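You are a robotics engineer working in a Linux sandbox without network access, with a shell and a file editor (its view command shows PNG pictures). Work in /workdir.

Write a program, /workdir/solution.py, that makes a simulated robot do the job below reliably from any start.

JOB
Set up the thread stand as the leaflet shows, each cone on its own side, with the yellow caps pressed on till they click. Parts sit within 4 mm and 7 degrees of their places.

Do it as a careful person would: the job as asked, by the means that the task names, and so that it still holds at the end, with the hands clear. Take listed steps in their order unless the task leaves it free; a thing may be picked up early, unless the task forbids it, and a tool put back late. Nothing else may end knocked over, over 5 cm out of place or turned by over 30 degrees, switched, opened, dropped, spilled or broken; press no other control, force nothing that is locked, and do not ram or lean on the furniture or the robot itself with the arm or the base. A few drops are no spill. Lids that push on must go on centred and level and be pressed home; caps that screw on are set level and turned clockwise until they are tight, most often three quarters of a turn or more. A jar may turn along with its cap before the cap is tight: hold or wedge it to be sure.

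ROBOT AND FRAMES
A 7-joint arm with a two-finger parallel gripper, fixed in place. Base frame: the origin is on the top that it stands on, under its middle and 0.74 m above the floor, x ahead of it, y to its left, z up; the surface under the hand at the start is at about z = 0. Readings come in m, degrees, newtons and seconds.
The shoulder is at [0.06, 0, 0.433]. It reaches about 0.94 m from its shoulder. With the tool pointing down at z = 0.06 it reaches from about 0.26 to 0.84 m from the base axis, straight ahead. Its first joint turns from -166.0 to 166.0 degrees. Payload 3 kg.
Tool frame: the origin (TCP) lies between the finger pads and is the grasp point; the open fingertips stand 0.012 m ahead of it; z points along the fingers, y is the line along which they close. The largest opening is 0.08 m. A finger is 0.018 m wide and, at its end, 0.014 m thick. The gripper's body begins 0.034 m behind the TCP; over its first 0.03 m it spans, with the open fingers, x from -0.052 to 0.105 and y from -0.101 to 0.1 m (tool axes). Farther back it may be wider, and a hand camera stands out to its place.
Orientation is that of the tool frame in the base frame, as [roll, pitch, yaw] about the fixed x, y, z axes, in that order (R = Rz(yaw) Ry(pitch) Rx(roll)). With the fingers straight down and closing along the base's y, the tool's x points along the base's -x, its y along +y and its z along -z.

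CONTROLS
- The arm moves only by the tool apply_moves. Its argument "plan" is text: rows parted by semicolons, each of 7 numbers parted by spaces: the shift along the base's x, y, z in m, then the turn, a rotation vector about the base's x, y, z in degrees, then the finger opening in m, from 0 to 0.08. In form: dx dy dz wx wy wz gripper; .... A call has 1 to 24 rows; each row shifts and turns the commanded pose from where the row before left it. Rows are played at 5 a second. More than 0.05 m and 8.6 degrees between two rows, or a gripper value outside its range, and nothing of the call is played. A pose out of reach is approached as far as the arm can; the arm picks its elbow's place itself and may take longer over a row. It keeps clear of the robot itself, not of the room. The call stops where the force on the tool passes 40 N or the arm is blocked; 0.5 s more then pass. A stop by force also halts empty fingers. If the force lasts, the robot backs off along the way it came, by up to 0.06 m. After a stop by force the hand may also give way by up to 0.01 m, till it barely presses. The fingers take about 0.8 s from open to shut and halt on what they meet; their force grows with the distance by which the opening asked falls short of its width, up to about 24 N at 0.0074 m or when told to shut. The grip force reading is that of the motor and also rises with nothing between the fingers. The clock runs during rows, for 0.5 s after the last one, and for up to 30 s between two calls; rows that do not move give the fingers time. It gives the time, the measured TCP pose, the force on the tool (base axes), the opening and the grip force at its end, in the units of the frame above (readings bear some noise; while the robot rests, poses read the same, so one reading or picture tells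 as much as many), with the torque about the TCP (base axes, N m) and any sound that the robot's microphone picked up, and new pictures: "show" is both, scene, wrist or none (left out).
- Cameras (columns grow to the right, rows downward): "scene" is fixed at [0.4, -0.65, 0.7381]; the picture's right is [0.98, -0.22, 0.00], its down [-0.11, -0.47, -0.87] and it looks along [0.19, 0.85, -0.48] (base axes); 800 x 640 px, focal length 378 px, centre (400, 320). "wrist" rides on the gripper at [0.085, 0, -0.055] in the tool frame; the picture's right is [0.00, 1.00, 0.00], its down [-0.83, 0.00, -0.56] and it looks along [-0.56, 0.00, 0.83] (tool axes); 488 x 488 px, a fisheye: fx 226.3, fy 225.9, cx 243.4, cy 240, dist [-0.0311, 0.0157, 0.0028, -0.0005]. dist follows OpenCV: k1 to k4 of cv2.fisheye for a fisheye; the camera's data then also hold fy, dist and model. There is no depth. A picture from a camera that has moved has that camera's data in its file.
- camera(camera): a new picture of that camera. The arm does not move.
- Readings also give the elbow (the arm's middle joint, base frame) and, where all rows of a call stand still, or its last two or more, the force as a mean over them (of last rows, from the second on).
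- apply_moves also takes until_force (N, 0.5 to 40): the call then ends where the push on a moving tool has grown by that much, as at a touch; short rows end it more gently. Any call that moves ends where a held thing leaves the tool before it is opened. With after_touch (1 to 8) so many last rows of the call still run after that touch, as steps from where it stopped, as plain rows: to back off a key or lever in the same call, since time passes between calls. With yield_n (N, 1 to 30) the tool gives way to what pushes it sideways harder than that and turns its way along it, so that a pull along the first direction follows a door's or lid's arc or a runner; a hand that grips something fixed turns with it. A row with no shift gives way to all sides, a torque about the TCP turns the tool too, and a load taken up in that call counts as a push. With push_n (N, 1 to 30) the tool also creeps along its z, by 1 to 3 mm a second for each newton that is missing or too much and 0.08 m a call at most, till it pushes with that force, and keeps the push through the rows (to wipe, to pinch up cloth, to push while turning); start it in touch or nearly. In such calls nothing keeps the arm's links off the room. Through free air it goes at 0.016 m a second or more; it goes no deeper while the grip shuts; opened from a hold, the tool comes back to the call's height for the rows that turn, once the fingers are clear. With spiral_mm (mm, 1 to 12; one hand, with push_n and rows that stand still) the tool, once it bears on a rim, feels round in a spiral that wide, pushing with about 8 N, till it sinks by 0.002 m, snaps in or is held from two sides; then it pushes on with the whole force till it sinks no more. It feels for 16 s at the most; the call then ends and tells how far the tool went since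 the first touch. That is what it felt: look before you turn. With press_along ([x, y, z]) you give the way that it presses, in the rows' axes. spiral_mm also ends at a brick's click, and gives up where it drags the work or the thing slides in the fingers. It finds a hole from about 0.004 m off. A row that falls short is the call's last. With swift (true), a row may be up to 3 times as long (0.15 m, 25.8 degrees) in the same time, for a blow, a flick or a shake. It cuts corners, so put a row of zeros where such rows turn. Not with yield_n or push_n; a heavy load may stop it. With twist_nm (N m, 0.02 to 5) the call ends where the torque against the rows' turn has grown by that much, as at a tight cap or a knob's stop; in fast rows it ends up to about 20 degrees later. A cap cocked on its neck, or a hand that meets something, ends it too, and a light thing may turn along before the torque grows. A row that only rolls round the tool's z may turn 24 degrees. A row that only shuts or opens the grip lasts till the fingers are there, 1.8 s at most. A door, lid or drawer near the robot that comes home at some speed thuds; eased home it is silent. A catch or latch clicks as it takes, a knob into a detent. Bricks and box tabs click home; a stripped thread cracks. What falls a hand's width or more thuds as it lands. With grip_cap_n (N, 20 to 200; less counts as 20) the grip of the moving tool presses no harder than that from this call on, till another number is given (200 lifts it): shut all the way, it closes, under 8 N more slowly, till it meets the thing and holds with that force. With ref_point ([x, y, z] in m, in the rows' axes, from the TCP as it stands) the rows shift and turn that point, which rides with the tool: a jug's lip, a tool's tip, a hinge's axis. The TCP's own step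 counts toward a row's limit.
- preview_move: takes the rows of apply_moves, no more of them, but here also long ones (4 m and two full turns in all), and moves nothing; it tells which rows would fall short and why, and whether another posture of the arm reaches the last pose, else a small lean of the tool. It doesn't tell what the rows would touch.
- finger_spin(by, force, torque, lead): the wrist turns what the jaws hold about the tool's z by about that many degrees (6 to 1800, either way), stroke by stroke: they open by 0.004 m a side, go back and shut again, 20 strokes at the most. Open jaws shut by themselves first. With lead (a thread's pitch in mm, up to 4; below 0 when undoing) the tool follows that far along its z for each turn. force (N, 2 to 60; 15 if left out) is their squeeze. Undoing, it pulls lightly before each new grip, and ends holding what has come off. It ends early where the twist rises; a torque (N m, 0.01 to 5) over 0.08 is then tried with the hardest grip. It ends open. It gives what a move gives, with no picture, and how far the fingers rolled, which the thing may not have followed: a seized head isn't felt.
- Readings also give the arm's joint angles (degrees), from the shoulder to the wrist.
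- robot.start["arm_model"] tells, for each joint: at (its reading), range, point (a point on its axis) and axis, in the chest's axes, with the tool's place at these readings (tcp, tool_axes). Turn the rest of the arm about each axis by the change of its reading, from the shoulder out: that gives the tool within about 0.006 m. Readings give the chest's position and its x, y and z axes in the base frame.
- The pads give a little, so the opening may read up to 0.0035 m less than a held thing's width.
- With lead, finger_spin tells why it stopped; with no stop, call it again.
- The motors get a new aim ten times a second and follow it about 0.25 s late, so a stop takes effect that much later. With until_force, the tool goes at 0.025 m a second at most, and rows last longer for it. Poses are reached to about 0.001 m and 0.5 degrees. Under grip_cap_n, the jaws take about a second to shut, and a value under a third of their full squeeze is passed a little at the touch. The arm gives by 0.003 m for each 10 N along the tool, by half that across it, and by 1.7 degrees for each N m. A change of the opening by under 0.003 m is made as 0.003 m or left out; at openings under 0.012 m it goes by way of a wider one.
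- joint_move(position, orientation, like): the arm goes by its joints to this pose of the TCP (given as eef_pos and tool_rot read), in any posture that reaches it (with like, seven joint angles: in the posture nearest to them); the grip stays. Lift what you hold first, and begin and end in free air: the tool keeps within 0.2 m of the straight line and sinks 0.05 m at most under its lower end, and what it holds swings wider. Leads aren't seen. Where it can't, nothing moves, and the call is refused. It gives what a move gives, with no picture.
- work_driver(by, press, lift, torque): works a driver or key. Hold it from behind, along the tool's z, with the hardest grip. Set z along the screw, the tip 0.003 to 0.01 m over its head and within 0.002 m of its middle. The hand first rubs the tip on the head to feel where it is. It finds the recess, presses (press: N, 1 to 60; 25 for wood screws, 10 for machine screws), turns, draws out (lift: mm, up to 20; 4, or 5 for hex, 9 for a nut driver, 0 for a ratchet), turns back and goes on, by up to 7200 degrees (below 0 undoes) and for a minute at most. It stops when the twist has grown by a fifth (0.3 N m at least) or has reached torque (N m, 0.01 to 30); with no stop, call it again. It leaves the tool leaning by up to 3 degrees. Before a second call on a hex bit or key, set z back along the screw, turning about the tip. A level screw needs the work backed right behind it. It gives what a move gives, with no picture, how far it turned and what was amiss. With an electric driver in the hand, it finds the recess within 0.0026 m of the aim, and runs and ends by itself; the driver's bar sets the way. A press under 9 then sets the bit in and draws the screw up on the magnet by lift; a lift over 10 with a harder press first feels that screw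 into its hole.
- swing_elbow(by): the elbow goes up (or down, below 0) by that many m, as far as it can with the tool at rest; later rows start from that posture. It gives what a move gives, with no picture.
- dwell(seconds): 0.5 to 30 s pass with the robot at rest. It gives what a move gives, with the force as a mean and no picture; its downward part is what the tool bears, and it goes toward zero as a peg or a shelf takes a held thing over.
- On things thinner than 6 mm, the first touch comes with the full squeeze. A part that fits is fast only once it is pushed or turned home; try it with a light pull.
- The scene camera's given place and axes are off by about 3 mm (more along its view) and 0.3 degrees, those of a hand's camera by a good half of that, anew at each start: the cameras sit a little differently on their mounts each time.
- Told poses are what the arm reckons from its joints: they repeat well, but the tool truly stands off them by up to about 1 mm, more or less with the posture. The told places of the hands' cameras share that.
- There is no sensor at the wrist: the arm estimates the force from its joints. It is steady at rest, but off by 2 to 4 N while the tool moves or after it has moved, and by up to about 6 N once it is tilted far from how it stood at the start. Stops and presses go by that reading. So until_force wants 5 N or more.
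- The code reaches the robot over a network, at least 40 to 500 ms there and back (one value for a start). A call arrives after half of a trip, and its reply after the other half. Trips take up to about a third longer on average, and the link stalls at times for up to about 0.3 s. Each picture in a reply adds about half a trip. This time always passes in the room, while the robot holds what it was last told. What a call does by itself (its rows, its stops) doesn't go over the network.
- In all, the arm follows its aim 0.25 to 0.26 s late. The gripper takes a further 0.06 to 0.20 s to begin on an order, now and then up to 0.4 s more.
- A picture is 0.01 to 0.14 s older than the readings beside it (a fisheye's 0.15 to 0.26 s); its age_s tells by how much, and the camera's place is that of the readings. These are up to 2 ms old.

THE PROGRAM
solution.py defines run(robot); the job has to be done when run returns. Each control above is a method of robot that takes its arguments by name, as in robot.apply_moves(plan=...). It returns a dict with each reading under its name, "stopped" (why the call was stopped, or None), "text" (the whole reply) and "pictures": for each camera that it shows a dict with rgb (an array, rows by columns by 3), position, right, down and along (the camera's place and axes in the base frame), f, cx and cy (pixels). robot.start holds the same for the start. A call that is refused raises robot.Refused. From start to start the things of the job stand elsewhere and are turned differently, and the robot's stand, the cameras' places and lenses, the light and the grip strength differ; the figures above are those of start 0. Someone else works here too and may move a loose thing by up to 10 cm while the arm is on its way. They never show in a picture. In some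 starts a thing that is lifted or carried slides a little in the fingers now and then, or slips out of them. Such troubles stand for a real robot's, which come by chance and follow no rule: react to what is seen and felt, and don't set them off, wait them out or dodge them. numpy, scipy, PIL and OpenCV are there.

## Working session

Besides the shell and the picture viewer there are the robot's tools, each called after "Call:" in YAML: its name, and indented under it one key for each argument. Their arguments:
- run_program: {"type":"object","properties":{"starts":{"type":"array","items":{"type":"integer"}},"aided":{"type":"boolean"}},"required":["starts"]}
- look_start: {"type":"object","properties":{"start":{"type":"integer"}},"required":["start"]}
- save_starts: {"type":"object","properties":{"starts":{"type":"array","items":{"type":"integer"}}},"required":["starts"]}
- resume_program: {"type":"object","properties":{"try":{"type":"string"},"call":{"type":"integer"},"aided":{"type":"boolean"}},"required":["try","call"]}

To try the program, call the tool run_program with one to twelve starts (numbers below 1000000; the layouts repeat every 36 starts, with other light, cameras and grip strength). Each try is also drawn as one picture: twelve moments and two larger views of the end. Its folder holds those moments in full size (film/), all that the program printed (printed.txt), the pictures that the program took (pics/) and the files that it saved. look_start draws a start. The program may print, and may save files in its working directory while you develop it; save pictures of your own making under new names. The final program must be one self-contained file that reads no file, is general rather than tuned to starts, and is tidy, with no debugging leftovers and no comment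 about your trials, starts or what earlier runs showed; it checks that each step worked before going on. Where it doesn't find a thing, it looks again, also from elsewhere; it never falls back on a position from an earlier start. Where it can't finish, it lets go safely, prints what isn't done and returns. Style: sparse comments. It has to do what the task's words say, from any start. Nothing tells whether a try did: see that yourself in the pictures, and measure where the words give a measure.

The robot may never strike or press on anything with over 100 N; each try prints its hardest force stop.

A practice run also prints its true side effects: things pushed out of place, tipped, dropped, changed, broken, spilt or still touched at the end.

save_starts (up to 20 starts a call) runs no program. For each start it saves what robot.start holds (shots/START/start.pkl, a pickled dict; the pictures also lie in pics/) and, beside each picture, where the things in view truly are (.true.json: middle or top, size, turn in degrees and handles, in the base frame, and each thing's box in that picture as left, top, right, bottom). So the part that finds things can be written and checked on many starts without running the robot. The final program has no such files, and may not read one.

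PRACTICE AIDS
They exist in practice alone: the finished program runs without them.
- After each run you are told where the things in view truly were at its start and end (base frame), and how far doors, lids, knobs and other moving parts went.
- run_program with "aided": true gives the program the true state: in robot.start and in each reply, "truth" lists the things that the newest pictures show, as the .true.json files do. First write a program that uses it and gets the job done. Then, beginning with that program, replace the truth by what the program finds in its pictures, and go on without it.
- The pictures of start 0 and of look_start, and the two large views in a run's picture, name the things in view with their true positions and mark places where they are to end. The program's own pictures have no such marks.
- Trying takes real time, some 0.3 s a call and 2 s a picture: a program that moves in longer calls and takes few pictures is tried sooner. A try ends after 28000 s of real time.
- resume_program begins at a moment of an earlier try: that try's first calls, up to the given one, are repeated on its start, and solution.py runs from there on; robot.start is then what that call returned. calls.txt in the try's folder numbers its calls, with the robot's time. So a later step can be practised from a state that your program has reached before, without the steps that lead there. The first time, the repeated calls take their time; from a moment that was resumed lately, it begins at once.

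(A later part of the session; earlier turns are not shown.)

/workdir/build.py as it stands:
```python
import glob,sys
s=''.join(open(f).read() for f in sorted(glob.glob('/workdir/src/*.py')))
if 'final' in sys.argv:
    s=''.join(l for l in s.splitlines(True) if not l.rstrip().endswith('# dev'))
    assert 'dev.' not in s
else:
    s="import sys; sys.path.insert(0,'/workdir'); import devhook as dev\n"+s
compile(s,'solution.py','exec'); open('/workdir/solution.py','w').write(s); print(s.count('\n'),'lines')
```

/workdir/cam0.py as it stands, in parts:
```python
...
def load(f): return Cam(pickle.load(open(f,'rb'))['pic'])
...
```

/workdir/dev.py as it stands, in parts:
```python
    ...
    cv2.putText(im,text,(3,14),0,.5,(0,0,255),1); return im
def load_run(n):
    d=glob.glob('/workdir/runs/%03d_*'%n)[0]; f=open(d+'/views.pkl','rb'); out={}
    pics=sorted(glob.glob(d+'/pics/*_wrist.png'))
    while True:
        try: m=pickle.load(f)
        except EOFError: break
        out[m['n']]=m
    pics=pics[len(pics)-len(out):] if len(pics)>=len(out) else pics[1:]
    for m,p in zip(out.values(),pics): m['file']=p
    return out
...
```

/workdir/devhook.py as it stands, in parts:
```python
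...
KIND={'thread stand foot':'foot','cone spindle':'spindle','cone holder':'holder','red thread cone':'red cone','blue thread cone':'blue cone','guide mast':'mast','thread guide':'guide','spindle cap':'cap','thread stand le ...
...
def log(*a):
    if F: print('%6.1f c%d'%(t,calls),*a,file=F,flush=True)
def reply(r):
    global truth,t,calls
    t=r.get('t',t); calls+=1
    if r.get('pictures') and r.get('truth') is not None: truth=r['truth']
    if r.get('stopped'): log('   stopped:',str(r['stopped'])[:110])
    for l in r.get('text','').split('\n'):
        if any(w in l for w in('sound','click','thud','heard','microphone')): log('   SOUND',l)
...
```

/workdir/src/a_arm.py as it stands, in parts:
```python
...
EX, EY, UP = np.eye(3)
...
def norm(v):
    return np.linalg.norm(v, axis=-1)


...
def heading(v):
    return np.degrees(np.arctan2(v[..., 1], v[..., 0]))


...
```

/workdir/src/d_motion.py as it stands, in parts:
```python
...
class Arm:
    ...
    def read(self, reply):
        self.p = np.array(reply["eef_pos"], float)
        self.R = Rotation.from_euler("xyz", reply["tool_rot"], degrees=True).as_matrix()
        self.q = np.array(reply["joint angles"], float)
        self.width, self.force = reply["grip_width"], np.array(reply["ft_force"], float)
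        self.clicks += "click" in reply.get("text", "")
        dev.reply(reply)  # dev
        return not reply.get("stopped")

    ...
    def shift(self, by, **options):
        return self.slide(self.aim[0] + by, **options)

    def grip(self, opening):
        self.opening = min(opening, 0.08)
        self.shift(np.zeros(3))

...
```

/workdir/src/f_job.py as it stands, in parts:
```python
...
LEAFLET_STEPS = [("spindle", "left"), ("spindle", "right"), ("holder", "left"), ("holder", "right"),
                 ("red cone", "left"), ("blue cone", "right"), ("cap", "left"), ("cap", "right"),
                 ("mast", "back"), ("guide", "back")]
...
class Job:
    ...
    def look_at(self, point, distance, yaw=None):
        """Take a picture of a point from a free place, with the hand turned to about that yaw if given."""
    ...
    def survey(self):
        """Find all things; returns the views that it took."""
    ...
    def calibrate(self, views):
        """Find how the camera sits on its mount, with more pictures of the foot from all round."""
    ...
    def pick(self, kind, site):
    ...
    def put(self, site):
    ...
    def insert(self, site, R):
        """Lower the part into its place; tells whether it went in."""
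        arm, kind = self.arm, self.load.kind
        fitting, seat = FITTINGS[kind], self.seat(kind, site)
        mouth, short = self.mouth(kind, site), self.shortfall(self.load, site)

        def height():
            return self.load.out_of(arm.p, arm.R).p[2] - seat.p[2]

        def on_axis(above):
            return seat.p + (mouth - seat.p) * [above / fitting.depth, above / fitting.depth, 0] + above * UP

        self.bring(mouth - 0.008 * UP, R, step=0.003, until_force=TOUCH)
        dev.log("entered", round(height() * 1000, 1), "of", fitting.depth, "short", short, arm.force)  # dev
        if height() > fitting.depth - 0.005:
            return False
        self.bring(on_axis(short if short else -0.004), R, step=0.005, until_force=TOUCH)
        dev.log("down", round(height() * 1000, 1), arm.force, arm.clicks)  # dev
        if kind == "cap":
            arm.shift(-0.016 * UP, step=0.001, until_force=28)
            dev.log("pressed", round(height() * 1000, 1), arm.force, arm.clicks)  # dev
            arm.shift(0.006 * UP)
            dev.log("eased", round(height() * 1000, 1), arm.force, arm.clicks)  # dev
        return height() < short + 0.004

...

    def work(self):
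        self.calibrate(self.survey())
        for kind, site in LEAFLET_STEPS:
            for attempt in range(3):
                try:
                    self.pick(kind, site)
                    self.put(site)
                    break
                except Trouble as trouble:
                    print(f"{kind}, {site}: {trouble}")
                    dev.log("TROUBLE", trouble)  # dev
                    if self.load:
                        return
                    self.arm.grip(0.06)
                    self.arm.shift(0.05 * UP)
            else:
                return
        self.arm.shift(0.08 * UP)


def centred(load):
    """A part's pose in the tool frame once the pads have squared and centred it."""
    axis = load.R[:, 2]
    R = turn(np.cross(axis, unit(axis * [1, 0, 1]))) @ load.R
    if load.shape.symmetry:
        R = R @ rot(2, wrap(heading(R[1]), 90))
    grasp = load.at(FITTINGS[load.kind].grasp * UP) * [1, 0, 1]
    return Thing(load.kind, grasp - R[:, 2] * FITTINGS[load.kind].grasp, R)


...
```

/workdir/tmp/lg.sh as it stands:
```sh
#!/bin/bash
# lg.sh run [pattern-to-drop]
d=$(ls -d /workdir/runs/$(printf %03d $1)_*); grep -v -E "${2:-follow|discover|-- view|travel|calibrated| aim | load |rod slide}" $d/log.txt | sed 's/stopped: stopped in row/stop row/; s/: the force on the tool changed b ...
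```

Call:
run_program:
  starts: [17,3]
  aided: true

```text
start 17: the program ran to its end; ended at 391 s after 258 calls; force stops 0; side effects: none; picture: runs/011_start17/film.png
truly, at the start (base frame, m): thread stand foot middle [0.469, -0.283, 0.018], turned 178.0 degrees; cone spindle middle [0.781, -0.337, 0.067], turned -180.0 degrees; cone holder middle [0.761, -0.222, 0.018], turned -180.0 degrees; red thread cone middle [0.154, -0.343, 0.044], turned 175.0 degrees; cone spindle middle [0.711, -0.338, 0.067], turned -180.0 degrees; cone holder middle [0.661, -0.223, 0.018], turned -180.0 degrees; blue thread cone middle [0.263, -0.352, 0.044], turned 175.0 degrees; guide mast middle [0.641, -0.338, 0.091], turned -180.0 degrees; thread guide middle [0.219, -0.22, 0.013], turned 175.0 degrees; spindle cap middle [0.289, -0.279, 0.013], turned 175.0 degrees; spindle cap middle [0.14, -0.267, 0.013], turned 175.0 degrees; thread cone tray middle [0.214, -0.278, 0.007], turned 175.0 degrees; thread stand leaflet middle [0.49, -0.555, 0.133], turned 180.0 degrees; spindle tray middle [0.711, -0.268, 0.014], turned -180.0 degrees
truly, at the end (base frame, m): thread stand foot middle [0.469, -0.283, 0.018], turned 178.0 degrees; cone holder middle [0.414, -0.264, 0.042], turned 163.0 degrees; red thread cone middle [0.525, -0.267, 0.078], turned -142.0 degrees; cone holder middle [0.525, -0.267, 0.042], turned 150.0 degrees; blue thread cone middle [0.414, -0.264, 0.078], turned -156.0 degrees; guide mast middle [0.468, -0.322, 0.097], turned 179.0 degrees; thread guide middle [0.468, -0.293, 0.171], turned 179.0 degrees; spindle cap middle [0.525, -0.267, 0.132], turned -158.0 degrees; spindle cap middle [0.414, -0.264, 0.132],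 turned 177.0 degrees; thread stand leaflet middle [0.49, -0.555, 0.133], turned 180.0 degrees; spindle tray middle [0.711, -0.268, 0.014], turned -180.0 degrees; thread cone tray middle [0.214, -0.278, 0.007], turned 175.0 degrees

start 3: the program ran to its end; ended at 291 s after 143 calls; force stops 0; side effects: none; picture: runs/011_start3/film.png
truly, at the start (base frame, m): thread stand foot middle [0.561, 0.169, 0.018], turned 65.0 degrees; cone spindle middle [0.226, 0.039, 0.067], turned 49.0 degrees; cone holder middle [0.325, -0.023, 0.018], turned 49.0 degrees; red thread cone middle [0.727, 0.479, 0.044], turned 31.0 degrees; cone spindle middle [0.272, 0.091, 0.067], turned 49.0 degrees; cone holder middle [0.392, 0.052, 0.018], turned 49.0 degrees; blue thread cone middle [0.633, 0.423, 0.044], turned 31.0 degrees; guide mast middle [0.319, 0.143, 0.091], turned 49.0 degrees; thread guide middle [0.745, 0.341, 0.013], turned 31.0 degrees; spindle cap middle [0.654, 0.348, 0.013], turned 31.0 degrees; spindle cap middle [0.783, 0.425, 0.013], turned 31.0 degrees; thread stand leaflet middle [0.313, 0.393, 0.133], turned 44.0 degrees
truly, at the end (base frame, m): thread stand foot middle [0.561, 0.169, 0.018], turned 65.0 degrees; cone holder middle [0.601, 0.211, 0.042], turned 84.0 degrees; red thread cone middle [0.554, 0.114, 0.078], turned -128.0 degrees; cone spindle middle [0.6, 0.212, 0.073], turned 123.0 degrees; cone holder middle [0.554, 0.113, 0.042], turned -11.0 degrees; blue thread cone middle [0.659, 0.41, 0.026], turned -114.0 degrees; guide mast middle [0.319, 0.143, 0.091], turned 49.0 degrees; thread guide middle [0.745, 0.341, 0.013], turned 31.0 degrees; spindle cap middle [0.666, 0.327, 0.013], turned 14.0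 degrees; spindle cap middle [0.783, 0.425, 0.013], turned 31.0 degrees; thread cone tray middle [0.716, 0.391, 0.007], turned 31.0 degrees; thread stand leaflet middle [0.313, 0.393, 0.133], turned 44.0 degrees
blue cone, right: the arm was stopped on its way
```

```bash
cd /workdir; tmp/lg.sh 11 'follow|discover|-- view|travel|calibrated| aim | load |rod slide|between|gripped|put '
```

```text
/workdir/runs/011_start3/log.txt:  56.6 c21 mount [-0.75 -1.53  0.86 -0.33  0.1  -0.07]
/workdir/runs/011_start3/log.txt:  56.6 c21 pick spindle left cost 4.35 tilt 45 18
/workdir/runs/011_start3/log.txt:  77.7 c31    held spindle 0.45 err  -0.6  -0.1  -0.0 lean 0.2/0
/workdir/runs/011_start3/log.txt:  83.4 c34    held spindle 0.45 err  -0.3  -0.7  -0.2 lean 0.3/0
/workdir/runs/011_start3/log.txt:  86.6 c36    held spindle 0.47 err  -0.9   0.2  -0.1 lean 0.2/0
/workdir/runs/011_start3/log.txt:  89.7 c38 entered 10.1 of 0.018000000000000002 short 0.0 [ 0.  -3.1  0.5]
/workdir/runs/011_start3/log.txt:  91.5 c39    stop row 3 (touch)
/workdir/runs/011_start3/log.txt:  91.5 c39 down -0.2 [-0.7 -3.3  0.8] 0
/workdir/runs/011_start3/log.txt:  96.9 c43    seated spindle 0.56 err  -0.2   0.1  -1.2 lean 0.2/0 [ 0.5  0.2 -0.9]
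/workdir/runs/011_start3/log.txt:  96.9 c43 pick spindle right cost 3.48 tilt 45 17
/workdir/runs/011_start3/log.txt: 116.3 c53    held spindle 0.57 err  -0.4   0.2   0.3 lean 0.2/0
/workdir/runs/011_start3/log.txt: 123.8 c56    held spindle 0.56 err   0.2  -0.4  -0.5 lean 0.4/0
/workdir/runs/011_start3/log.txt: 127.1 c58    held spindle 0.57 err   0.2  -0.3   0.1 lean 0.4/0
/workdir/runs/011_start3/log.txt: 130.1 c60 entered 9.9 of 0.018000000000000002 short 0.0 [ 1.1 -3.5  1.4]
/workdir/runs/011_start3/log.txt: 131.9 c61    stop row 3 (touch)
/workdir/runs/011_start3/log.txt: 131.9 c61 down -0.5 [ 0.7 -3.1  1.8] 0
/workdir/runs/011_start3/log.txt: 136.8 c65    seated spindle 0.52 err   0.2  -0.4  -2.2 lean 0.3/0 [ 0.7  0.1 -1.9]
/workdir/runs/011_start3/log.txt: 136.8 c65 pick holder left cost 1.55 tilt 0 7
/workdir/runs/011_start3/log.txt: 159.1 c76    held holder 0.70 err  -0.2   0.3  -0.2 lean 0.8/0
/workdir/runs/011_start3/log.txt: 167.5 c80    held holder 0.71 err   0.7   0.5   0.2 lean 0.5/1
/workdir/runs/011_start3/log.txt: 172.0 c82    held holder 0.65 err  -0.0   0.0   0.3 lean 0.2/1
/workdir/runs/011_start3/log.txt: 175.4 c84 entered 99.0 of 0.107 short 0.052 [-1.4 -2.1  1.3]
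/workdir/runs/011_start3/log.txt: 178.3 c85 down 52.1 [-2.1 -2.3  2.9] 0
/workdir/runs/011_start3/log.txt: 183.3 c89    seated holder 0.86 err   0.7  -0.5   0.3 lean 0.3/0 [ 0.2 -0.6  0. ]
/workdir/runs/011_start3/log.txt: 183.3 c89 pick holder right cost 1.44 tilt 15 0
/workdir/runs/011_start3/log.txt: 201.4 c99    held holder 0.59 err   0.9  -0.2  -0.0 lean 0.2/0
/workdir/runs/011_start3/log.txt: 207.4 c102    held holder 0.65 err   0.8   0.1   0.0 lean 0.8/0
/workdir/runs/011_start3/log.txt: 211.9 c104    held holder 0.67 err  -0.1   0.2  -0.4 lean 0.3/1
/workdir/runs/011_start3/log.txt: 215.2 c106 entered 98.8 of 0.107 short 0.048999999999999995 [-0.6 -2.5  1.4]
/workdir/runs/011_start3/log.txt: 218.2 c107 down 49.2 [-0.7 -1.6  1.7] 0
/workdir/runs/011_start3/log.txt: 223.3 c111    seated holder 0.94 err  -0.1   0.4   0.3 lean 0.5/0 [ 0.4 -0.8  0.1]
/workdir/runs/011_start3/log.txt: 223.3 c111 pick red cone left cost 1.23 tilt 15 14
/workdir/runs/011_start3/log.txt: 244.7 c121    held red cone 0.77 err   0.2  -0.1  -0.0 lean 0.5/0
/workdir/runs/011_start3/log.txt: 250.6 c123    held red cone 0.70 err  -0.3   0.2  -0.3 lean 0.3/1
/workdir/runs/011_start3/log.txt: 255.2 c125    held red cone 0.70 err   0.6   0.5   0.5 lean 0.3/1
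/workdir/runs/011_start3/log.txt: 258.5 c127 entered 89.0 of 0.097 short 0.0 [-1.  -1.5 -0.6]
/workdir/runs/011_start3/log.txt: 263.4 c128    stop row 19 (touch)
/workdir/runs/011_start3/log.txt: 263.4 c128 down -0.4 [-1.1 -2.3  1.6] 0
/workdir/runs/011_start3/log.txt: 268.3 c132    seated red cone 0.84 err  -0.1  -0.7   0.9 lean 0.9/0 [-1.1 -0.7  0.7]
/workdir/runs/011_start3/log.txt: 268.3 c132 pick blue cone right cost 0.14 tilt 0 5
/workdir/runs/011_start3/log.txt: 288.6 c142    held blue cone 0.76 err   0.3  -0.2   0.8 lean 0.2/0
/workdir/runs/011_start3/log.txt: 290.6 c143    stopped: the held thing left the tool; the commanded pose is now the measured
/workdir/runs/011_start3/log.txt: 290.6 c143 TROUBLE the arm was stopped on its waygrep: /workdir/runs/011_start17: Is a directory
```

```bash
cd /workdir; cat > tmp/lg.sh <<'E'
#!/bin/bash
# lg.sh run start [pattern-to-drop]
grep -v -E "${3:-follow|discover|-- view|travel|calibrated| aim | load |rod slide|between|gripped|put }" /workdir/runs/$(printf %03d $1)_start$2/log.txt | sed 's/stopped: stopped in row/stop row/; s/: the force on the tool changed by as much.*/ (touch)/' | cut -c1-125
E
sed -i "s|def load_run(n):|def load_run(n,s='*'):|; s|'/workdir/runs/%03d_\*'%n|'/workdir/runs/%03d_start%s'%(n,s)|" dev.py
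tmp/lg.sh 11 17 | tail -52; grep -A12 'c252' runs/011_start17/calls.txt | cut -c1-200 | head -5; tail -5 runs/011_start3/calls.txt | cut -c1-300
```

```text
 202.0 c128    held red cone 0.75 err  -0.7   0.7  -0.3 lean 0.6/0
 206.4 c131    held red cone 0.79 err  -0.1  -0.4  -0.7 lean 0.1/1
 210.3 c133    held red cone 0.77 err  -0.2   0.2  -0.5 lean 0.1/1
 212.8 c135 entered 88.9 of 0.097 short 0.0 [ 0.6 -0.4  0.3]
 217.5 c136    stop row 19 (touch)
 217.5 c136 down -0.6 [0.2 0.  0.7] 0
 221.3 c140    seated red cone 0.88 err  -1.3  -0.4  -0.0 lean 0.7/0 [-0.6 -0.4 -0.2]
 221.3 c140 pick blue cone right cost 0.1 tilt 0 23
 236.3 c150    held blue cone 0.74 err  -0.2  -0.3  -0.3 lean 0.6/0
 239.8 c153    held blue cone 0.73 err  -0.6   0.2   0.0 lean 0.2/0
 243.6 c155    held blue cone 0.73 err  -0.5  -0.2  -0.2 lean 0.3/0
 246.3 c157 entered 89.0 of 0.097 short 0.0 [-0.5 -0.6 -0.1]
 250.9 c158    stop row 19 (touch)
 250.9 c158 down -0.3 [ 0.  -0.1  2.2] 0
 254.8 c162    seated blue cone 0.82 err  -1.1  -0.4  -0.7 lean 1.0/0 [-0.4 -0.6 -0.9]
 254.8 c162 pick cap left cost 0.44 tilt 0 0
 268.9 c172    held cap 0.86 err  -1.0   0.4  -1.5 lean 0.7/0
 273.4 c175    held cap 0.81 err  -1.7   0.3  -1.5 lean 0.4/1
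 275.9 c177    held cap 0.76 err  -0.6  -0.1  -1.4 lean 0.2/1
 278.5 c179 entered 3.0 of 0.011 short 0.0 [ 0.2 -0.7  0.5]
 279.6 c180 down -1.2 [-1.3 -1.6  6. ] 0
 283.4 c181    SOUND heard: snap
 283.4 c181 pressed -5.8 [-0.8  0.9 28.6] 0
 284.2 c182 eased -5.9 [ 1.   0.  16.2] 0
 288.3 c186    seated cap 0.87 err  -1.3  -0.4  -0.7 lean 0.4/0 [-0.2 -0.5 -1.5]
 288.3 c186 pick cap right cost 1.96 tilt 15 23
 304.2 c197    held cap 0.89 err  -1.3   0.7   0.1 lean 0.2/0
 310.2 c201    held cap 0.73 err  -1.5   0.4  -0.3 lean 1.2/2
 312.8 c203    held cap 0.78 err  -1.4   0.2  -1.0 lean 0.6/1
 315.4 c205 entered 2.5 of 0.011 short 0.0 [ 0.  -0.1  0. ]
 316.3 c206 down -0.8 [0.  0.1 5.8] 0
 319.7 c207    stop row 14 (touch)
 319.7 c207    SOUND heard: snap
 319.7 c207 pressed -2.3 [-1.1  1.3  2.1] 0
 320.4 c208 eased 2.5 [ 0.6 -0.6 -0.3] 0
 324.2 c212    seated cap 0.90 err  -0.5   0.5  -1.5 lean 0.3/1 [-1.8  0.  -2.2]
 324.2 c212 pick mast back cost 0.12 tilt 0 2
 338.8 c222    held mast 0.81 err  -0.6   0.1  -0.6 yaw -0.3 lean 0.7/0
 341.3 c224    held mast 0.45 err  -0.4   0.3  -0.6 yaw  0.2 lean 0.2/1
 343.8 c226    held mast 0.42 err  -1.1  -0.2  -1.4 yaw  0.3 lean 0.2/1
 346.1 c228 entered 18.0 of 0.026000000000000002 short 0.0 [ 1.7 -0.8  0. ]
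 348.0 c229    stop row 5 (touch)
 348.0 c229 down -0.9 [-0.2 -0.8  1.9] 0
 352.2 c233    seated mast 0.31 err  -0.8   0.3  -1.1 yaw  1.0 lean 0.4/0 [-0.3 -1.4 -0.9]
 352.2 c233 pick guide back cost 1.62 tilt 15 2
 369.6 c244    held guide 0.69 err  -1.0  -0.9   0.2 yaw -0.4 lean 1.7/0
 378.9 c248    held guide 0.66 err  -0.3  -1.3   0.6 yaw -0.8 lean 0.7/1
 381.5 c250    held guide 0.67 err  -0.1  -0.9   0.7 yaw -0.9 lean 0.6/2
 384.1 c252 entered 10.3 of 0.018000000000000002 short 0.0 [-0.2 -0.5  0.2]
 385.4 c253    stop row 3 (touch)
 385.4 c253 down 0.2 [ 0.7 -0.9  1.1] 0
 389.6 c257    seated guide 0.65 err   0.1  -0.1   1.2 yaw  0.3 lean 1.4/3 [-0.7  1.1 -1.4]
139 283.4 s apply_moves
140 285.6 s apply_moves
141 287.4 s apply_moves
142 288.6 s apply_moves
143 290.6 s joint_move
```

View /workdir/runs/011_start17/film.png

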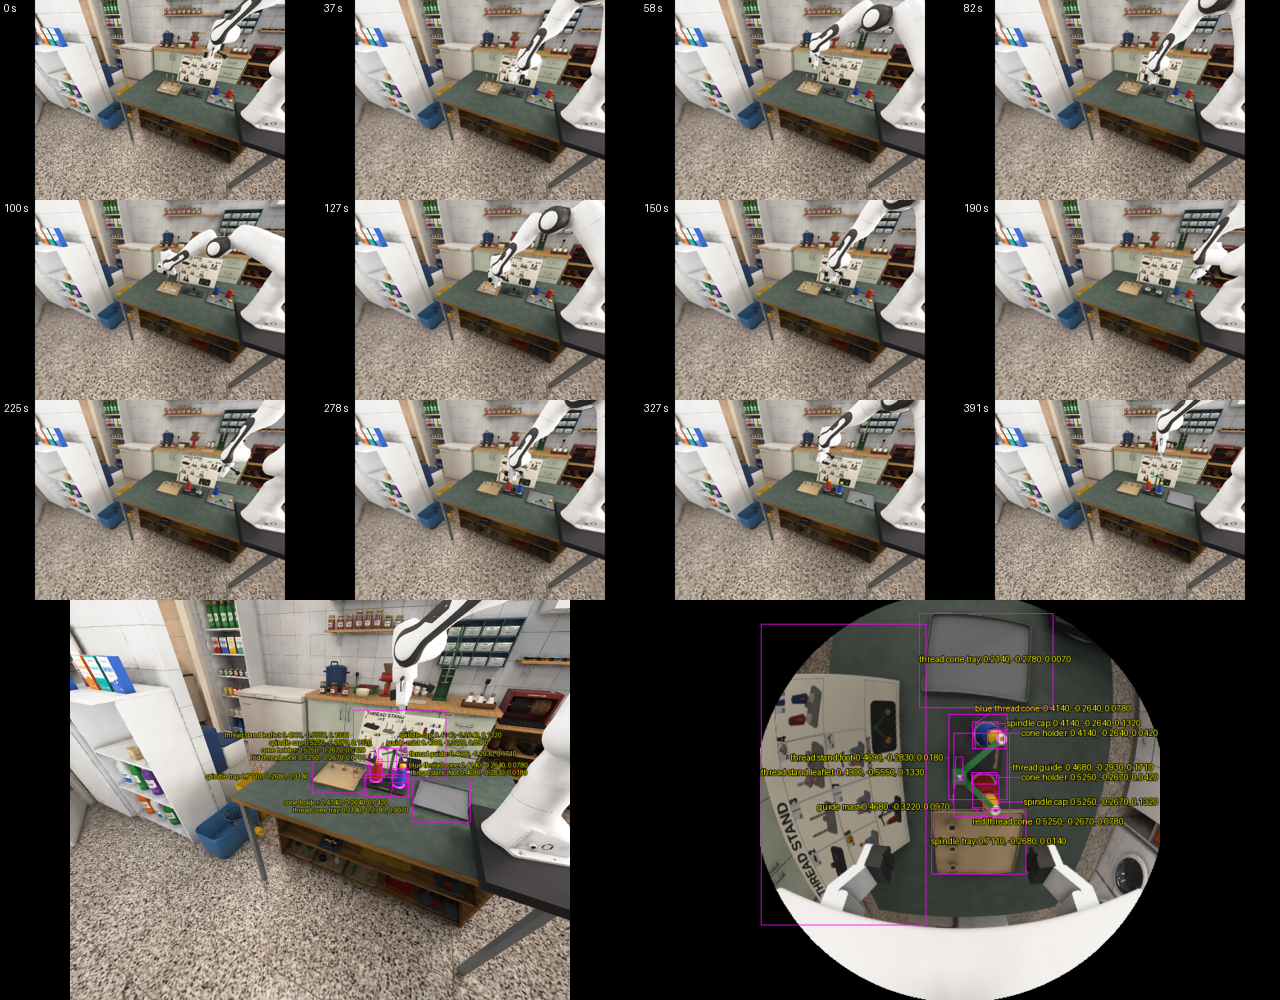

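```bash
cd /workdir; python3 - <<'E'
s=open('src/f_job.py').read()
a=s.index('    def work(self)'); b=s.index('def centred')
s=s[:a]+'''    def work(self):
        self.calibrate(self.survey())
        failed = set()
        for kind, site in LEAFLET_STEPS:
            for attempt in range(4 * (site not in failed)):
                try:
                    self.pick(kind, site)
                    self.put(site)
                    break
                except Trouble as trouble:
                    print(f"{kind}, {site}: {trouble}")
                    dev.log("TROUBLE", trouble, np.round(self.arm.p, 3))  # dev
                    if self.load:
                        self.load = None
                        self.arm.grip(0.08)
                        p = self.arm.p * [1, 1, 0]
                        self.arm.shift(0.08 * UP)
                        for yaw in (0, 90):
                            self.look_at(p, 0.3, heading(p) + yaw)
                        failed.add(site)
                        break
                    self.arm.grip(0.06)
                    self.arm.shift(0.05 * UP)
            else:
                failed.add(site)
        self.arm.shift(0.08 * UP)


'''+s[b:]
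s=s.replace("arm.shift(-0.016 * UP, step=0.001, until_force=28)","arm.shift(-0.016 * UP, step=0.001, until_force=24)")
open('src/f_job.py','w').write(s)
s=open('src/d_motion.py').read()
s=s.replace('''self.clicks += "click" in reply.get("text", "")''','''self.clicks += any(word in reply.get("text", "") for word in ("snap", "click"))''')
open('src/d_motion.py','w').write(s)
s=open('devhook.py').read()
s=s.replace('''    n+=1
''','''    n+=1
    for k in {x['name'] for x in truth}:
        now=[x for x in truth if x['name']==k]
        if job.load is not None and KIND.get(k)==job.load.kind: known.pop(k,None); continue
        for x in now:
            old=known.get(k,[]); d=[np.linalg.norm(np.array(o['centre'])-x['centre']) for o in old]
            if len(old)>=(2 if k in('cone spindle','cone holder','spindle cap') else 1) and min(d)>.003:
                o=old[int(np.argmin(d))]; log('   MOVED',k,o['centre'],o['yaw'],'->',x['centre'],x['yaw'],'tilt',x['tilt'],'tcp',np.round(v.tool_p,3)); known[k]=[y for y in old if y is not o]+[x]
            elif not d or min(d)>.003: known[k]=old+[x]
''')
open('devhook.py','w').write(s)
E
python3 build.py
```

```text
1404 lines
```

Call:
run_program:
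  starts: [0,1,2,4,22,26]
  aided: true

```text
start 0: the program ran to its end; ended at 483 s after 288 calls; force stops 0; side effects: none; picture: runs/012_start0/film.png
truly, at the start (base frame, m): thread stand foot middle [0.226, 0.394, 0.018], turned -91.0 degrees; cone spindle middle [0.37, 0.712, 0.067], turned -107.0 degrees; cone holder middle [0.254, 0.726, 0.018], turned -107.0 degrees; red thread cone middle [0.374, 0.085, 0.044], turned -78.0 degrees; cone spindle middle [0.35, 0.645, 0.067], turned -107.0 degrees; cone holder middle [0.225, 0.63, 0.018], turned -107.0 degrees; blue thread cone middle [0.35, 0.192, 0.044], turned -78.0 degrees; guide mast middle [0.33, 0.578, 0.091], turned -107.0 degrees; thread guide middle [0.237, 0.111, 0.013], turned -78.0 degrees; spindle cap middle [0.273, 0.196, 0.013], turned -78.0 degrees; spindle cap middle [0.305, 0.049, 0.013], turned -78.0 degrees; thread stand leaflet middle [0.555, 0.39, 0.133], turned -90.0 degrees; thread cone tray middle [0.294, 0.124, 0.007], turned -78.0 degrees
truly, at the end (base frame, m): thread stand foot middle [0.226, 0.394, 0.018], turned -91.0 degrees; cone spindle middle [0.063, 0.421, 0.021], turned 9.0 degrees; cone holder middle [0.062, 0.373, 0.027], turned 1.0 degrees; red thread cone middle [0.209, 0.45, 0.078], turned -17.0 degrees; cone holder middle [0.209, 0.449, 0.042], turned -115.0 degrees; blue thread cone middle [0.062, 0.417, 0.022], turned -2.0 degrees; guide mast middle [0.266, 0.393, 0.097], turned -91.0 degrees; thread guide middle [0.238, 0.394, 0.172], turned -91.0 degrees; spindle cap middle [0.209, 0.449, 0.132], turned -81.0 degrees; spindle cap middle [0.063, 0.48, 0.015], turned -75.0 degrees; thread stand leaflet middle [0.555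, 0.39, 0.133], turned -90.0 degrees; spindle tray middle [0.282, 0.665, 0.014], turned -107.0 degrees; thread cone tray middle [0.294, 0.124, 0.007], turned -78.0 degrees
cap, right: the cap won't go on

start 1: the program ran to its end; ended at 452 s after 278 calls; force stops 0; side effects: none; picture: runs/012_start1/film.png
truly, at the start (base frame, m): thread stand foot middle [0.511, 0.242, 0.018], turned -13.0 degrees; cone spindle middle [0.194, 0.376, 0.067], turned -6.0 degrees; cone holder middle [0.202, 0.259, 0.018], turned -6.0 degrees; red thread cone middle [0.82, 0.338, 0.044], turned 14.0 degrees; cone spindle middle [0.264, 0.369, 0.067], turned -6.0 degrees; cone holder middle [0.302, 0.249, 0.018], turned -6.0 degrees; blue thread cone middle [0.713, 0.311, 0.044], turned 14.0 degrees; guide mast middle [0.334, 0.361, 0.091], turned -6.0 degrees; thread guide middle [0.798, 0.201, 0.013], turned 14.0 degrees; spindle cap middle [0.712, 0.233, 0.013], turned 14.0 degrees; spindle cap middle [0.857, 0.27, 0.013], turned 14.0 degrees; thread stand leaflet middle [0.51, 0.555, 0.133], turned 0.0 degrees; spindle tray middle [0.257, 0.299, 0.014], turned -6.0 degrees; thread cone tray middle [0.783, 0.257, 0.007], turned 14.0 degrees
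truly, at the end (base frame, m): thread stand foot middle [0.511, 0.242, 0.018], turned -13.0 degrees; cone spindle middle [0.454, 0.237, 0.073], turned -27.0 degrees; cone holder middle [0.561, 0.212, 0.042], turned -50.0 degrees; red thread cone middle [0.453, 0.236, 0.078], turned -149.0 degrees; cone holder middle [0.454, 0.236, 0.042], turned -19.0 degrees; blue thread cone middle [0.561, 0.211, 0.078], turned 16.0 degrees; guide mast middle [0.521, 0.28, 0.097], turned -13.0 degrees; thread guide middle [0.515, 0.253, 0.172], turned -13.0 degrees; spindle cap middle [0.693, 0.338, 0.017], turned -72.0 degrees; spindle cap middle [0.561, 0.212, 0.132], turned -105.0 degrees; thread stand leaflet middle [0.51, 0.555, 0.133], turned 0.0 degrees; spindle tray middle [0.257, 0.299, 0.014], turned -6.0 degrees; thread cone tray middle [0.783, 0.257, 0.007], turned 14.0 degrees
cap, left: the cap won't go on

start 2: the program ran to its end; ended at 429 s after 246 calls; force stops 0; side effects: none; picture: runs/012_start2/film.png
truly, at the start (base frame, m): thread stand foot middle [0.417, 0.248, 0.018], turned -1.0 degrees; cone spindle middle [0.083, 0.383, 0.067], turned -9.0 degrees; cone holder middle [0.085, 0.267, 0.018], turned -9.0 degrees; red thread cone middle [0.718, 0.327, 0.044], turned -6.0 degrees; cone spindle middle [0.152, 0.373, 0.067], turned -9.0 degrees; cone holder middle [0.184, 0.251, 0.018], turned -9.0 degrees; blue thread cone middle [0.609, 0.338, 0.044], turned -6.0 degrees; guide mast middle [0.221, 0.362, 0.091], turned -9.0 degrees; thread guide middle [0.651, 0.205, 0.013], turned -6.0 degrees; spindle cap middle [0.582, 0.265, 0.013], turned -6.0 degrees; spindle cap middle [0.731, 0.25, 0.013], turned -6.0 degrees
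truly, at the end (base frame, m): thread stand foot middle [0.417, 0.248, 0.018], turned -1.0 degrees; cone spindle middle [0.362, 0.231, 0.073], turned -16.0 degrees; cone holder middle [0.085, 0.267, 0.018], turned -11.0 degrees; red thread cone middle [0.718, 0.327, 0.044], turned -6.0 degrees; cone spindle middle [0.472, 0.23, 0.073], turned -94.0 degrees; cone holder middle [0.472, 0.23, 0.042], turned -56.0 degrees; blue thread cone middle [0.472, 0.23, 0.078], turned -5.0 degrees; guide mast middle [0.418, 0.287, 0.097], turned -91.0 degrees; thread guide middle [0.418, 0.258, 0.171], turned -1.0 degrees; spindle cap middle [0.945, 0.2, 0.013], turned 58.0 degrees; spindle cap middle [0.731, 0.25, 0.013], turned -6.0 degrees; thread stand leaflet middle [0.41, 0.555, 0.133], turned 0.0 degrees; thread cone tray middle [0.657, 0.263, 0.007], turned -6.0 degrees; spindle tray middle [0.141, 0.303, 0.014], turned -9.0 degrees
holder, left: the holder didn't come along
cap, right: the cap won't go on

start 4: the program ran to its end; ended at 127 s after 70 calls; force stops 0; side effects: none; picture: runs/012_start4/film.png
truly, at the start (base frame, m): thread stand foot middle [0.258, -0.414, 0.018], turned -114.0 degrees; cone spindle middle [0.36, -0.063, 0.067], turned -92.0 degrees; cone holder middle [0.245, -0.079, 0.018], turned -92.0 degrees; red thread cone middle [0.344, -0.726, 0.044], turned -83.0 degrees; cone spindle middle [0.358, -0.133, 0.067], turned -92.0 degrees; cone holder middle [0.241, -0.179, 0.018], turned -92.0 degrees; blue thread cone middle [0.331, -0.617, 0.044], turned -83.0 degrees; guide mast middle [0.355, -0.203, 0.091], turned -92.0 degrees; thread guide middle [0.211, -0.687, 0.013], turned -83.0 degrees; spindle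 cap middle [0.254, -0.606, 0.013], turned -83.0 degrees; spindle cap middle [0.272, -0.755, 0.013], turned -83.0 degrees; spindle tray middle [0.288, -0.13, 0.014], turned -92.0 degrees; thread cone tray middle [0.268, -0.68, 0.007], turned -83.0 degrees; thread stand leaflet middle [0.555, -0.432, 0.133], turned -88.0 degrees
truly, at the end (base frame, m): thread stand foot middle [0.258, -0.414, 0.018], turned -114.0 degrees; cone spindle middle [0.36, -0.063, 0.067], turned -92.0 degrees; cone holder middle [0.245, -0.079, 0.018], turned -92.0 degrees; red thread cone middle [0.344, -0.726, 0.044], turned -83.0 degrees; cone spindle middle [0.358, -0.133, 0.067], turned -92.0 degrees; cone holder middle [0.241, -0.179, 0.018], turned -92.0 degrees; blue thread cone middle [0.331, -0.617, 0.044], turned -83.0 degrees; guide mast middle [0.355, -0.203, 0.091], turned -92.0 degrees; thread guide middle [0.211, -0.687, 0.013], turned -83.0 degrees; spindle cap middle [0.254, -0.606, 0.013], turned -83.0 degrees; spindle cap middle [0.272, -0.755, 0.013], turned -83.0 degrees
spindle, left: no spindle is in sight
spindle, left: no spindle is in sight
spindle, left: no spindle is in sight
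spindle, left: no spindle is in sight
spindle, right: no spindle is in sight
spindle, right: no spindle is in sight
spindle, right: no spindle is in sight
spindle, right: no spindle is in sight
mast, back: no mast is in sight
mast, back: no mast is in sight
mast, back: no mast is in sight
mast, back: no mast is in sight

start 22: the program ran to its end; ended at 402 s after 254 calls; force stops 0; side effects: none; picture: runs/012_start22/film.png
truly, at the start (base frame, m): thread stand foot middle [0.469, 0.278, 0.018], turned 46.0 degrees; cone spindle middle [0.18, 0.108, 0.067], turned 39.0 degrees; cone holder middle [0.267, 0.031, 0.018], turned 39.0 degrees; red thread cone middle [0.619, 0.548, 0.044], turned 51.0 degrees; cone spindle middle [0.235, 0.152, 0.067], turned 39.0 degrees; cone holder middle [0.346, 0.093, 0.018], turned 39.0 degrees; blue thread cone middle [0.55, 0.462, 0.044], turned 51.0 degrees; guide mast middle [0.29, 0.195, 0.091], turned 39.0 degrees; thread guide middle [0.685, 0.425, 0.013], turned 51.0 degrees; spindle cap middle [0.597, 0.399, 0.013], turned 51.0 degrees; spindle cap middle [0.69, 0.517, 0.013], turned 51.0 degrees; spindle tray middle [0.279, 0.097, 0.014], turned 39.0 degrees; thread cone tray middle [0.639, 0.461, 0.007], turned 51.0 degrees; thread stand leaflet middle [0.251, 0.47, 0.133], turned 45.0 degrees
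truly, at the end (base frame, m): thread stand foot middle [0.469, 0.278, 0.018], turned 46.0 degrees; cone holder middle [0.52, 0.306, 0.042], turned 70.0 degrees; red thread cone middle [0.445, 0.226, 0.078], turned 53.0 degrees; cone holder middle [0.444, 0.226, 0.042], turned 87.0 degrees; blue thread cone middle [0.52, 0.306, 0.078], turned 38.0 degrees; guide mast middle [0.44, 0.305, 0.097], turned 48.0 degrees; thread guide middle [0.461, 0.286, 0.172], turned 48.0 degrees; spindle cap middle [0.445, 0.226, 0.132], turned 66.0 degrees; spindle cap middle [0.52, 0.306, 0.132], turned -140.0 degrees; thread stand leaflet middle [0.251, 0.47, 0.133], turned 45.0 degrees; thread cone tray middle [0.639, 0.461, 0.007], turned 51.0 degrees; spindle tray middle [0.278, 0.097, 0.014], turned 39.0 degrees
cap, right: the cap has been moved

start 26: the program ran to its end; ended at 509 s after 262 calls; force stops 0; side effects: none; picture: runs/012_start26/film.png
truly, at the start (base frame, m): thread stand foot middle [0.533, 0.155, 0.018], turned -129.0 degrees; cone spindle middle [0.848, 0.359, 0.067], turned -130.0 degrees; cone holder middle [0.747, 0.417, 0.018], turned -130.0 degrees; red thread cone middle [0.367, -0.121, 0.044], turned -126.0 degrees; cone spindle middle [0.803, 0.305, 0.067], turned -130.0 degrees; cone holder middle [0.683, 0.34, 0.018], turned -130.0 degrees; blue thread cone middle [0.432, -0.033, 0.044], turned -126.0 degrees; guide mast middle [0.759, 0.251, 0.091], turned -130.0 degrees; thread guide middle [0.297, -0.001, 0.013], turned -126.0 degrees; spindle cap middle [0.384, 0.028, 0.013], turned -126.0 degrees; spindle cap middle [0.295, -0.093, 0.013], turned -126.0 degrees; thread cone tray middle [0.343, -0.035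, 0.007], turned -126.0 degrees
truly, at the end (base frame, m): thread stand foot middle [0.533, 0.155, 0.018], turned -129.0 degrees; cone holder middle [0.485, 0.123, 0.042], turned 86.0 degrees; red thread cone middle [0.553, 0.209, 0.078], turned -79.0 degrees; cone holder middle [0.553, 0.209, 0.042], turned -140.0 degrees; blue thread cone middle [0.485, 0.123, 0.078], turned -112.0 degrees; guide mast middle [0.563, 0.131, 0.097], turned -128.0 degrees; thread guide middle [0.54, 0.149, 0.171], turned -128.0 degrees; spindle cap middle [0.553, 0.209, 0.132], turned -87.0 degrees; spindle cap middle [0.485, 0.123, 0.132], turned -120.0 degrees; thread stand leaflet middle [0.739, -0.045, 0.133], turned -135.0 degrees; thread cone tray middle [0.343, -0.035, 0.007], turned -126.0 degrees; spindle tray middle [0.749, 0.35, 0.014], turned -130.0 degrees
```

```bash
cd /workdir; for s in 0 1 2 4 22 26; do echo == $s; grep -E 'TROUBLE|MOVED|slid |search|SOUND|left the tool|mount|rod slide -?([2-9]|[1-9][0-9])\.' runs/012_start$s/log.txt | cut -c1-170; done
```

```text
== 0
  55.9 c21 mount [-0.23 -0.68 -0.04  0.06 -0.25  0.24]
 164.3 c89      slid holder 0.71 err  -0.1  -0.2   0.4 lean 0.4/0
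 302.7 c169      search guide 0.47 err   0.1   0.5  -0.1 yaw  0.5 lean 0.0/0
 327.1 c183    SOUND heard: snap
 354.7 c201      slid cap 0.80 err  -0.9  -1.8   1.2 lean 6.1/1
 374.0 c214    SOUND heard: snap
 378.0 c218    MOVED cone spindle [0.207, 0.34, 0.073] -75.0 -> [0.208, 0.338, 0.119] -74.0 tilt 2 tcp [0.208 0.34  0.186]
 378.0 c218    MOVED blue thread cone [0.206, 0.34, 0.078] -49.0 -> [0.207, 0.337, 0.078] -47.0 tilt 1 tcp [0.208 0.34  0.186]
 378.0 c218      slid cap 0.84 err   0.2  -2.2   1.6 lean 11.5/2
 380.4 c220    MOVED blue thread cone [0.207, 0.337, 0.078] -47.0 -> [0.207, 0.334, 0.079] -46.0 tilt 2 tcp [0.208 0.34  0.185]
 380.4 c220    MOVED cone holder [0.206, 0.339, 0.042] -108.0 -> [0.207, 0.334, 0.042] -105.0 tilt 0 tcp [0.208 0.34  0.185]
 387.1 c225    MOVED cone spindle [0.208, 0.338, 0.119] -74.0 -> [0.207, 0.347, 0.119] -75.0 tilt 6 tcp [0.207 0.339 0.185]
 387.1 c225    MOVED blue thread cone [0.207, 0.334, 0.079] -46.0 -> [0.207, 0.35, 0.08] -49.0 tilt 4 tcp [0.207 0.339 0.185]
 387.1 c225    MOVED cone holder [0.207, 0.334, 0.042] -105.0 -> [0.207, 0.354, 0.042] -108.0 tilt 0 tcp [0.207 0.339 0.185]
 390.2 c227    MOVED cone spindle [0.207, 0.347, 0.119] -75.0 -> [0.206, 0.346, 0.101] -75.0 tilt 7 tcp [0.207 0.338 0.167]
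 396.2 c232    MOVED cone spindle [0.206, 0.346, 0.101] -75.0 -> [0.207, 0.349, 0.119] -75.0 tilt 6 tcp [0.207 0.341 0.185]
 399.1 c234    MOVED cone spindle [0.207, 0.349, 0.119] -75.0 -> [0.205, 0.344, 0.095] -74.0 tilt 5 tcp [0.206 0.337 0.161]
 399.1 c234    MOVED blue thread cone [0.207, 0.35, 0.08] -49.0 -> [0.205, 0.345, 0.079] -43.0 tilt 3 tcp [0.206 0.337 0.161]
 399.1 c234    MOVED cone holder [0.207, 0.354, 0.042] -108.0 -> [0.205, 0.348, 0.043] -103.0 tilt 2 tcp [0.206 0.337 0.161]
 402.9 c237 TROUBLE the cap won't go on [0.206 0.336 0.186]
 408.2 c241    MOVED cone spindle [0.209, 0.449, 0.073] -75.0 -> [0.063, 0.421, 0.021] 9.0 tilt 96 tcp [0.239 0.388 0.219]
 408.2 c241    MOVED cone spindle [0.205, 0.344, 0.095] -74.0 -> [0.209, 0.449, 0.073] -77.0 tilt 0 tcp [0.239 0.388 0.219]
 408.2 c241    MOVED blue thread cone [0.205, 0.345, 0.079] -43.0 -> [0.062, 0.417, 0.022] -2.0 tilt 95 tcp [0.239 0.388 0.219]
 408.2 c241    MOVED cone holder [0.205, 0.348, 0.043] -103.0 -> [0.062, 0.373, 0.027] 1.0 tilt 96 tcp [0.239 0.388 0.219]
== 1
  55.9 c22 mount [ 0.64  0.63  0.47  0.07 -0.01 -0.35]
 136.8 c74      search holder 0.45 err  -8.1   4.8   0.1 lean 0.0/0
 293.5 c168      slid cap 0.84 err  -1.8  -0.8   1.3 lean 10.3/0
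 338.6 c204 TROUBLE the cap won't go on [0.455 0.237 0.183]
 340.0 c205    SOUND heard: thud
 380.8 c229    SOUND heard: snap
== 2
  47.0 c17      search foot 0.50 err   2.1  -2.8   0.0 yaw -0.0 lean 0.0/0
  56.0 c21 mount [-0.48 -1.82 -3.47 -0.03 -0.15 -0.31]
  94.2 c43      search cone tray 0.46 err  13.2  -1.0   0.5 yaw  2.2 lean 0.0/0
 123.3 c62      search mast 0.59 err   0.8   0.6  -0.6 yaw -0.0 lean 0.1/0
 184.8 c99    stopped: stopped in row 4: the held thing left the tool; the commanded pose is now the measured one
 184.8 c99 TROUBLE the holder didn't come along [0.085 0.267 0.066]
 296.4 c160      slid cap 0.68 err  -1.2   0.4   0.7 lean 2.8/0
 320.2 c177      slid cap 0.63 err  -1.5   0.2   0.1 lean 2.6/1
 346.6 c196 TROUBLE the cap won't go on [0.474 0.228 0.183]
 348.2 c197    SOUND heard: thud
== 4
  98.3 c45 mount [ 2.04 -0.39 -1.73  0.16 -0.11 -0.11]
  98.3 c45 TROUBLE no spindle is in sight [ 0.245 -0.422  0.133]
 104.4 c47 TROUBLE no spindle is in sight [ 0.244 -0.421  0.183]
 106.3 c49 TROUBLE no spindle is in sight [ 0.245 -0.422  0.233]
 108.2 c51 TROUBLE no spindle is in sight [ 0.245 -0.422  0.284]
 110.1 c53 TROUBLE no spindle is in sight [ 0.245 -0.422  0.333]
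 112.0 c55 TROUBLE no spindle is in sight [ 0.244 -0.422  0.383]
 113.9 c57 TROUBLE no spindle is in sight [ 0.245 -0.422  0.433]
 115.8 c59 TROUBLE no spindle is in sight [ 0.245 -0.422  0.484]
 117.7 c61 TROUBLE no mast is in sight [ 0.245 -0.422  0.533]
 119.6 c63 TROUBLE no mast is in sight [ 0.244 -0.422  0.583]
 121.4 c65 TROUBLE no mast is in sight [ 0.246 -0.422  0.633]
 123.3 c67 TROUBLE no mast is in sight [ 0.245 -0.422  0.682]
== 22
  53.5 c21 mount [ 0.21 -0.2   0.86  0.08 -0.08 -0.08]
 130.5 c71      search mast 0.61 err   3.4  62.7  -0.7 yaw 22.2 lean 1.9/0
 135.1 c73      search foot 0.42 err  -0.4   1.3   0.2 yaw  0.8 lean 0.0/0
 147.4 c82      search mast 0.50 err   1.4   0.2  -0.1 yaw -0.4 lean 0.4/0
 282.7 c170      search cone tray 0.51 err   8.6  11.6   0.0 yaw  0.4 lean 0.0/0
 292.8 c176    SOUND heard: snap
 303.5 c184      search cone tray 0.83 err   0.4   0.7   0.0 yaw  0.4 lean 0.0/0
 303.5 c184 TROUBLE the cap has been moved [0.676 0.507 0.126]
 337.1 c205    SOUND heard: snap
 362.5 c224    rod slide -3.5 -0.0
 385.9 c241      slid guide 0.64 err  -0.0   0.4   0.1 yaw -1.4 lean 2.3/0
== 26
  61.7 c22 mount [-1.9  -2.79  0.5  -0.1  -0.11  0.04]
  92.9 c36    rod slide -3.7 0.03
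  96.2 c38    rod slide -3.7 0.03
 103.2 c43    rod slide -4.2 0.04
 124.1 c56      search mast 0.71 err  -0.6  -0.0  -0.5 yaw -1.1 lean 0.1/0
 341.1 c170      search guide 0.46 err   0.0   0.4  -0.2 yaw  0.4 lean 0.0/0
 368.4 c184    SOUND heard: snap
 417.2 c210    SOUND heard: snap
```

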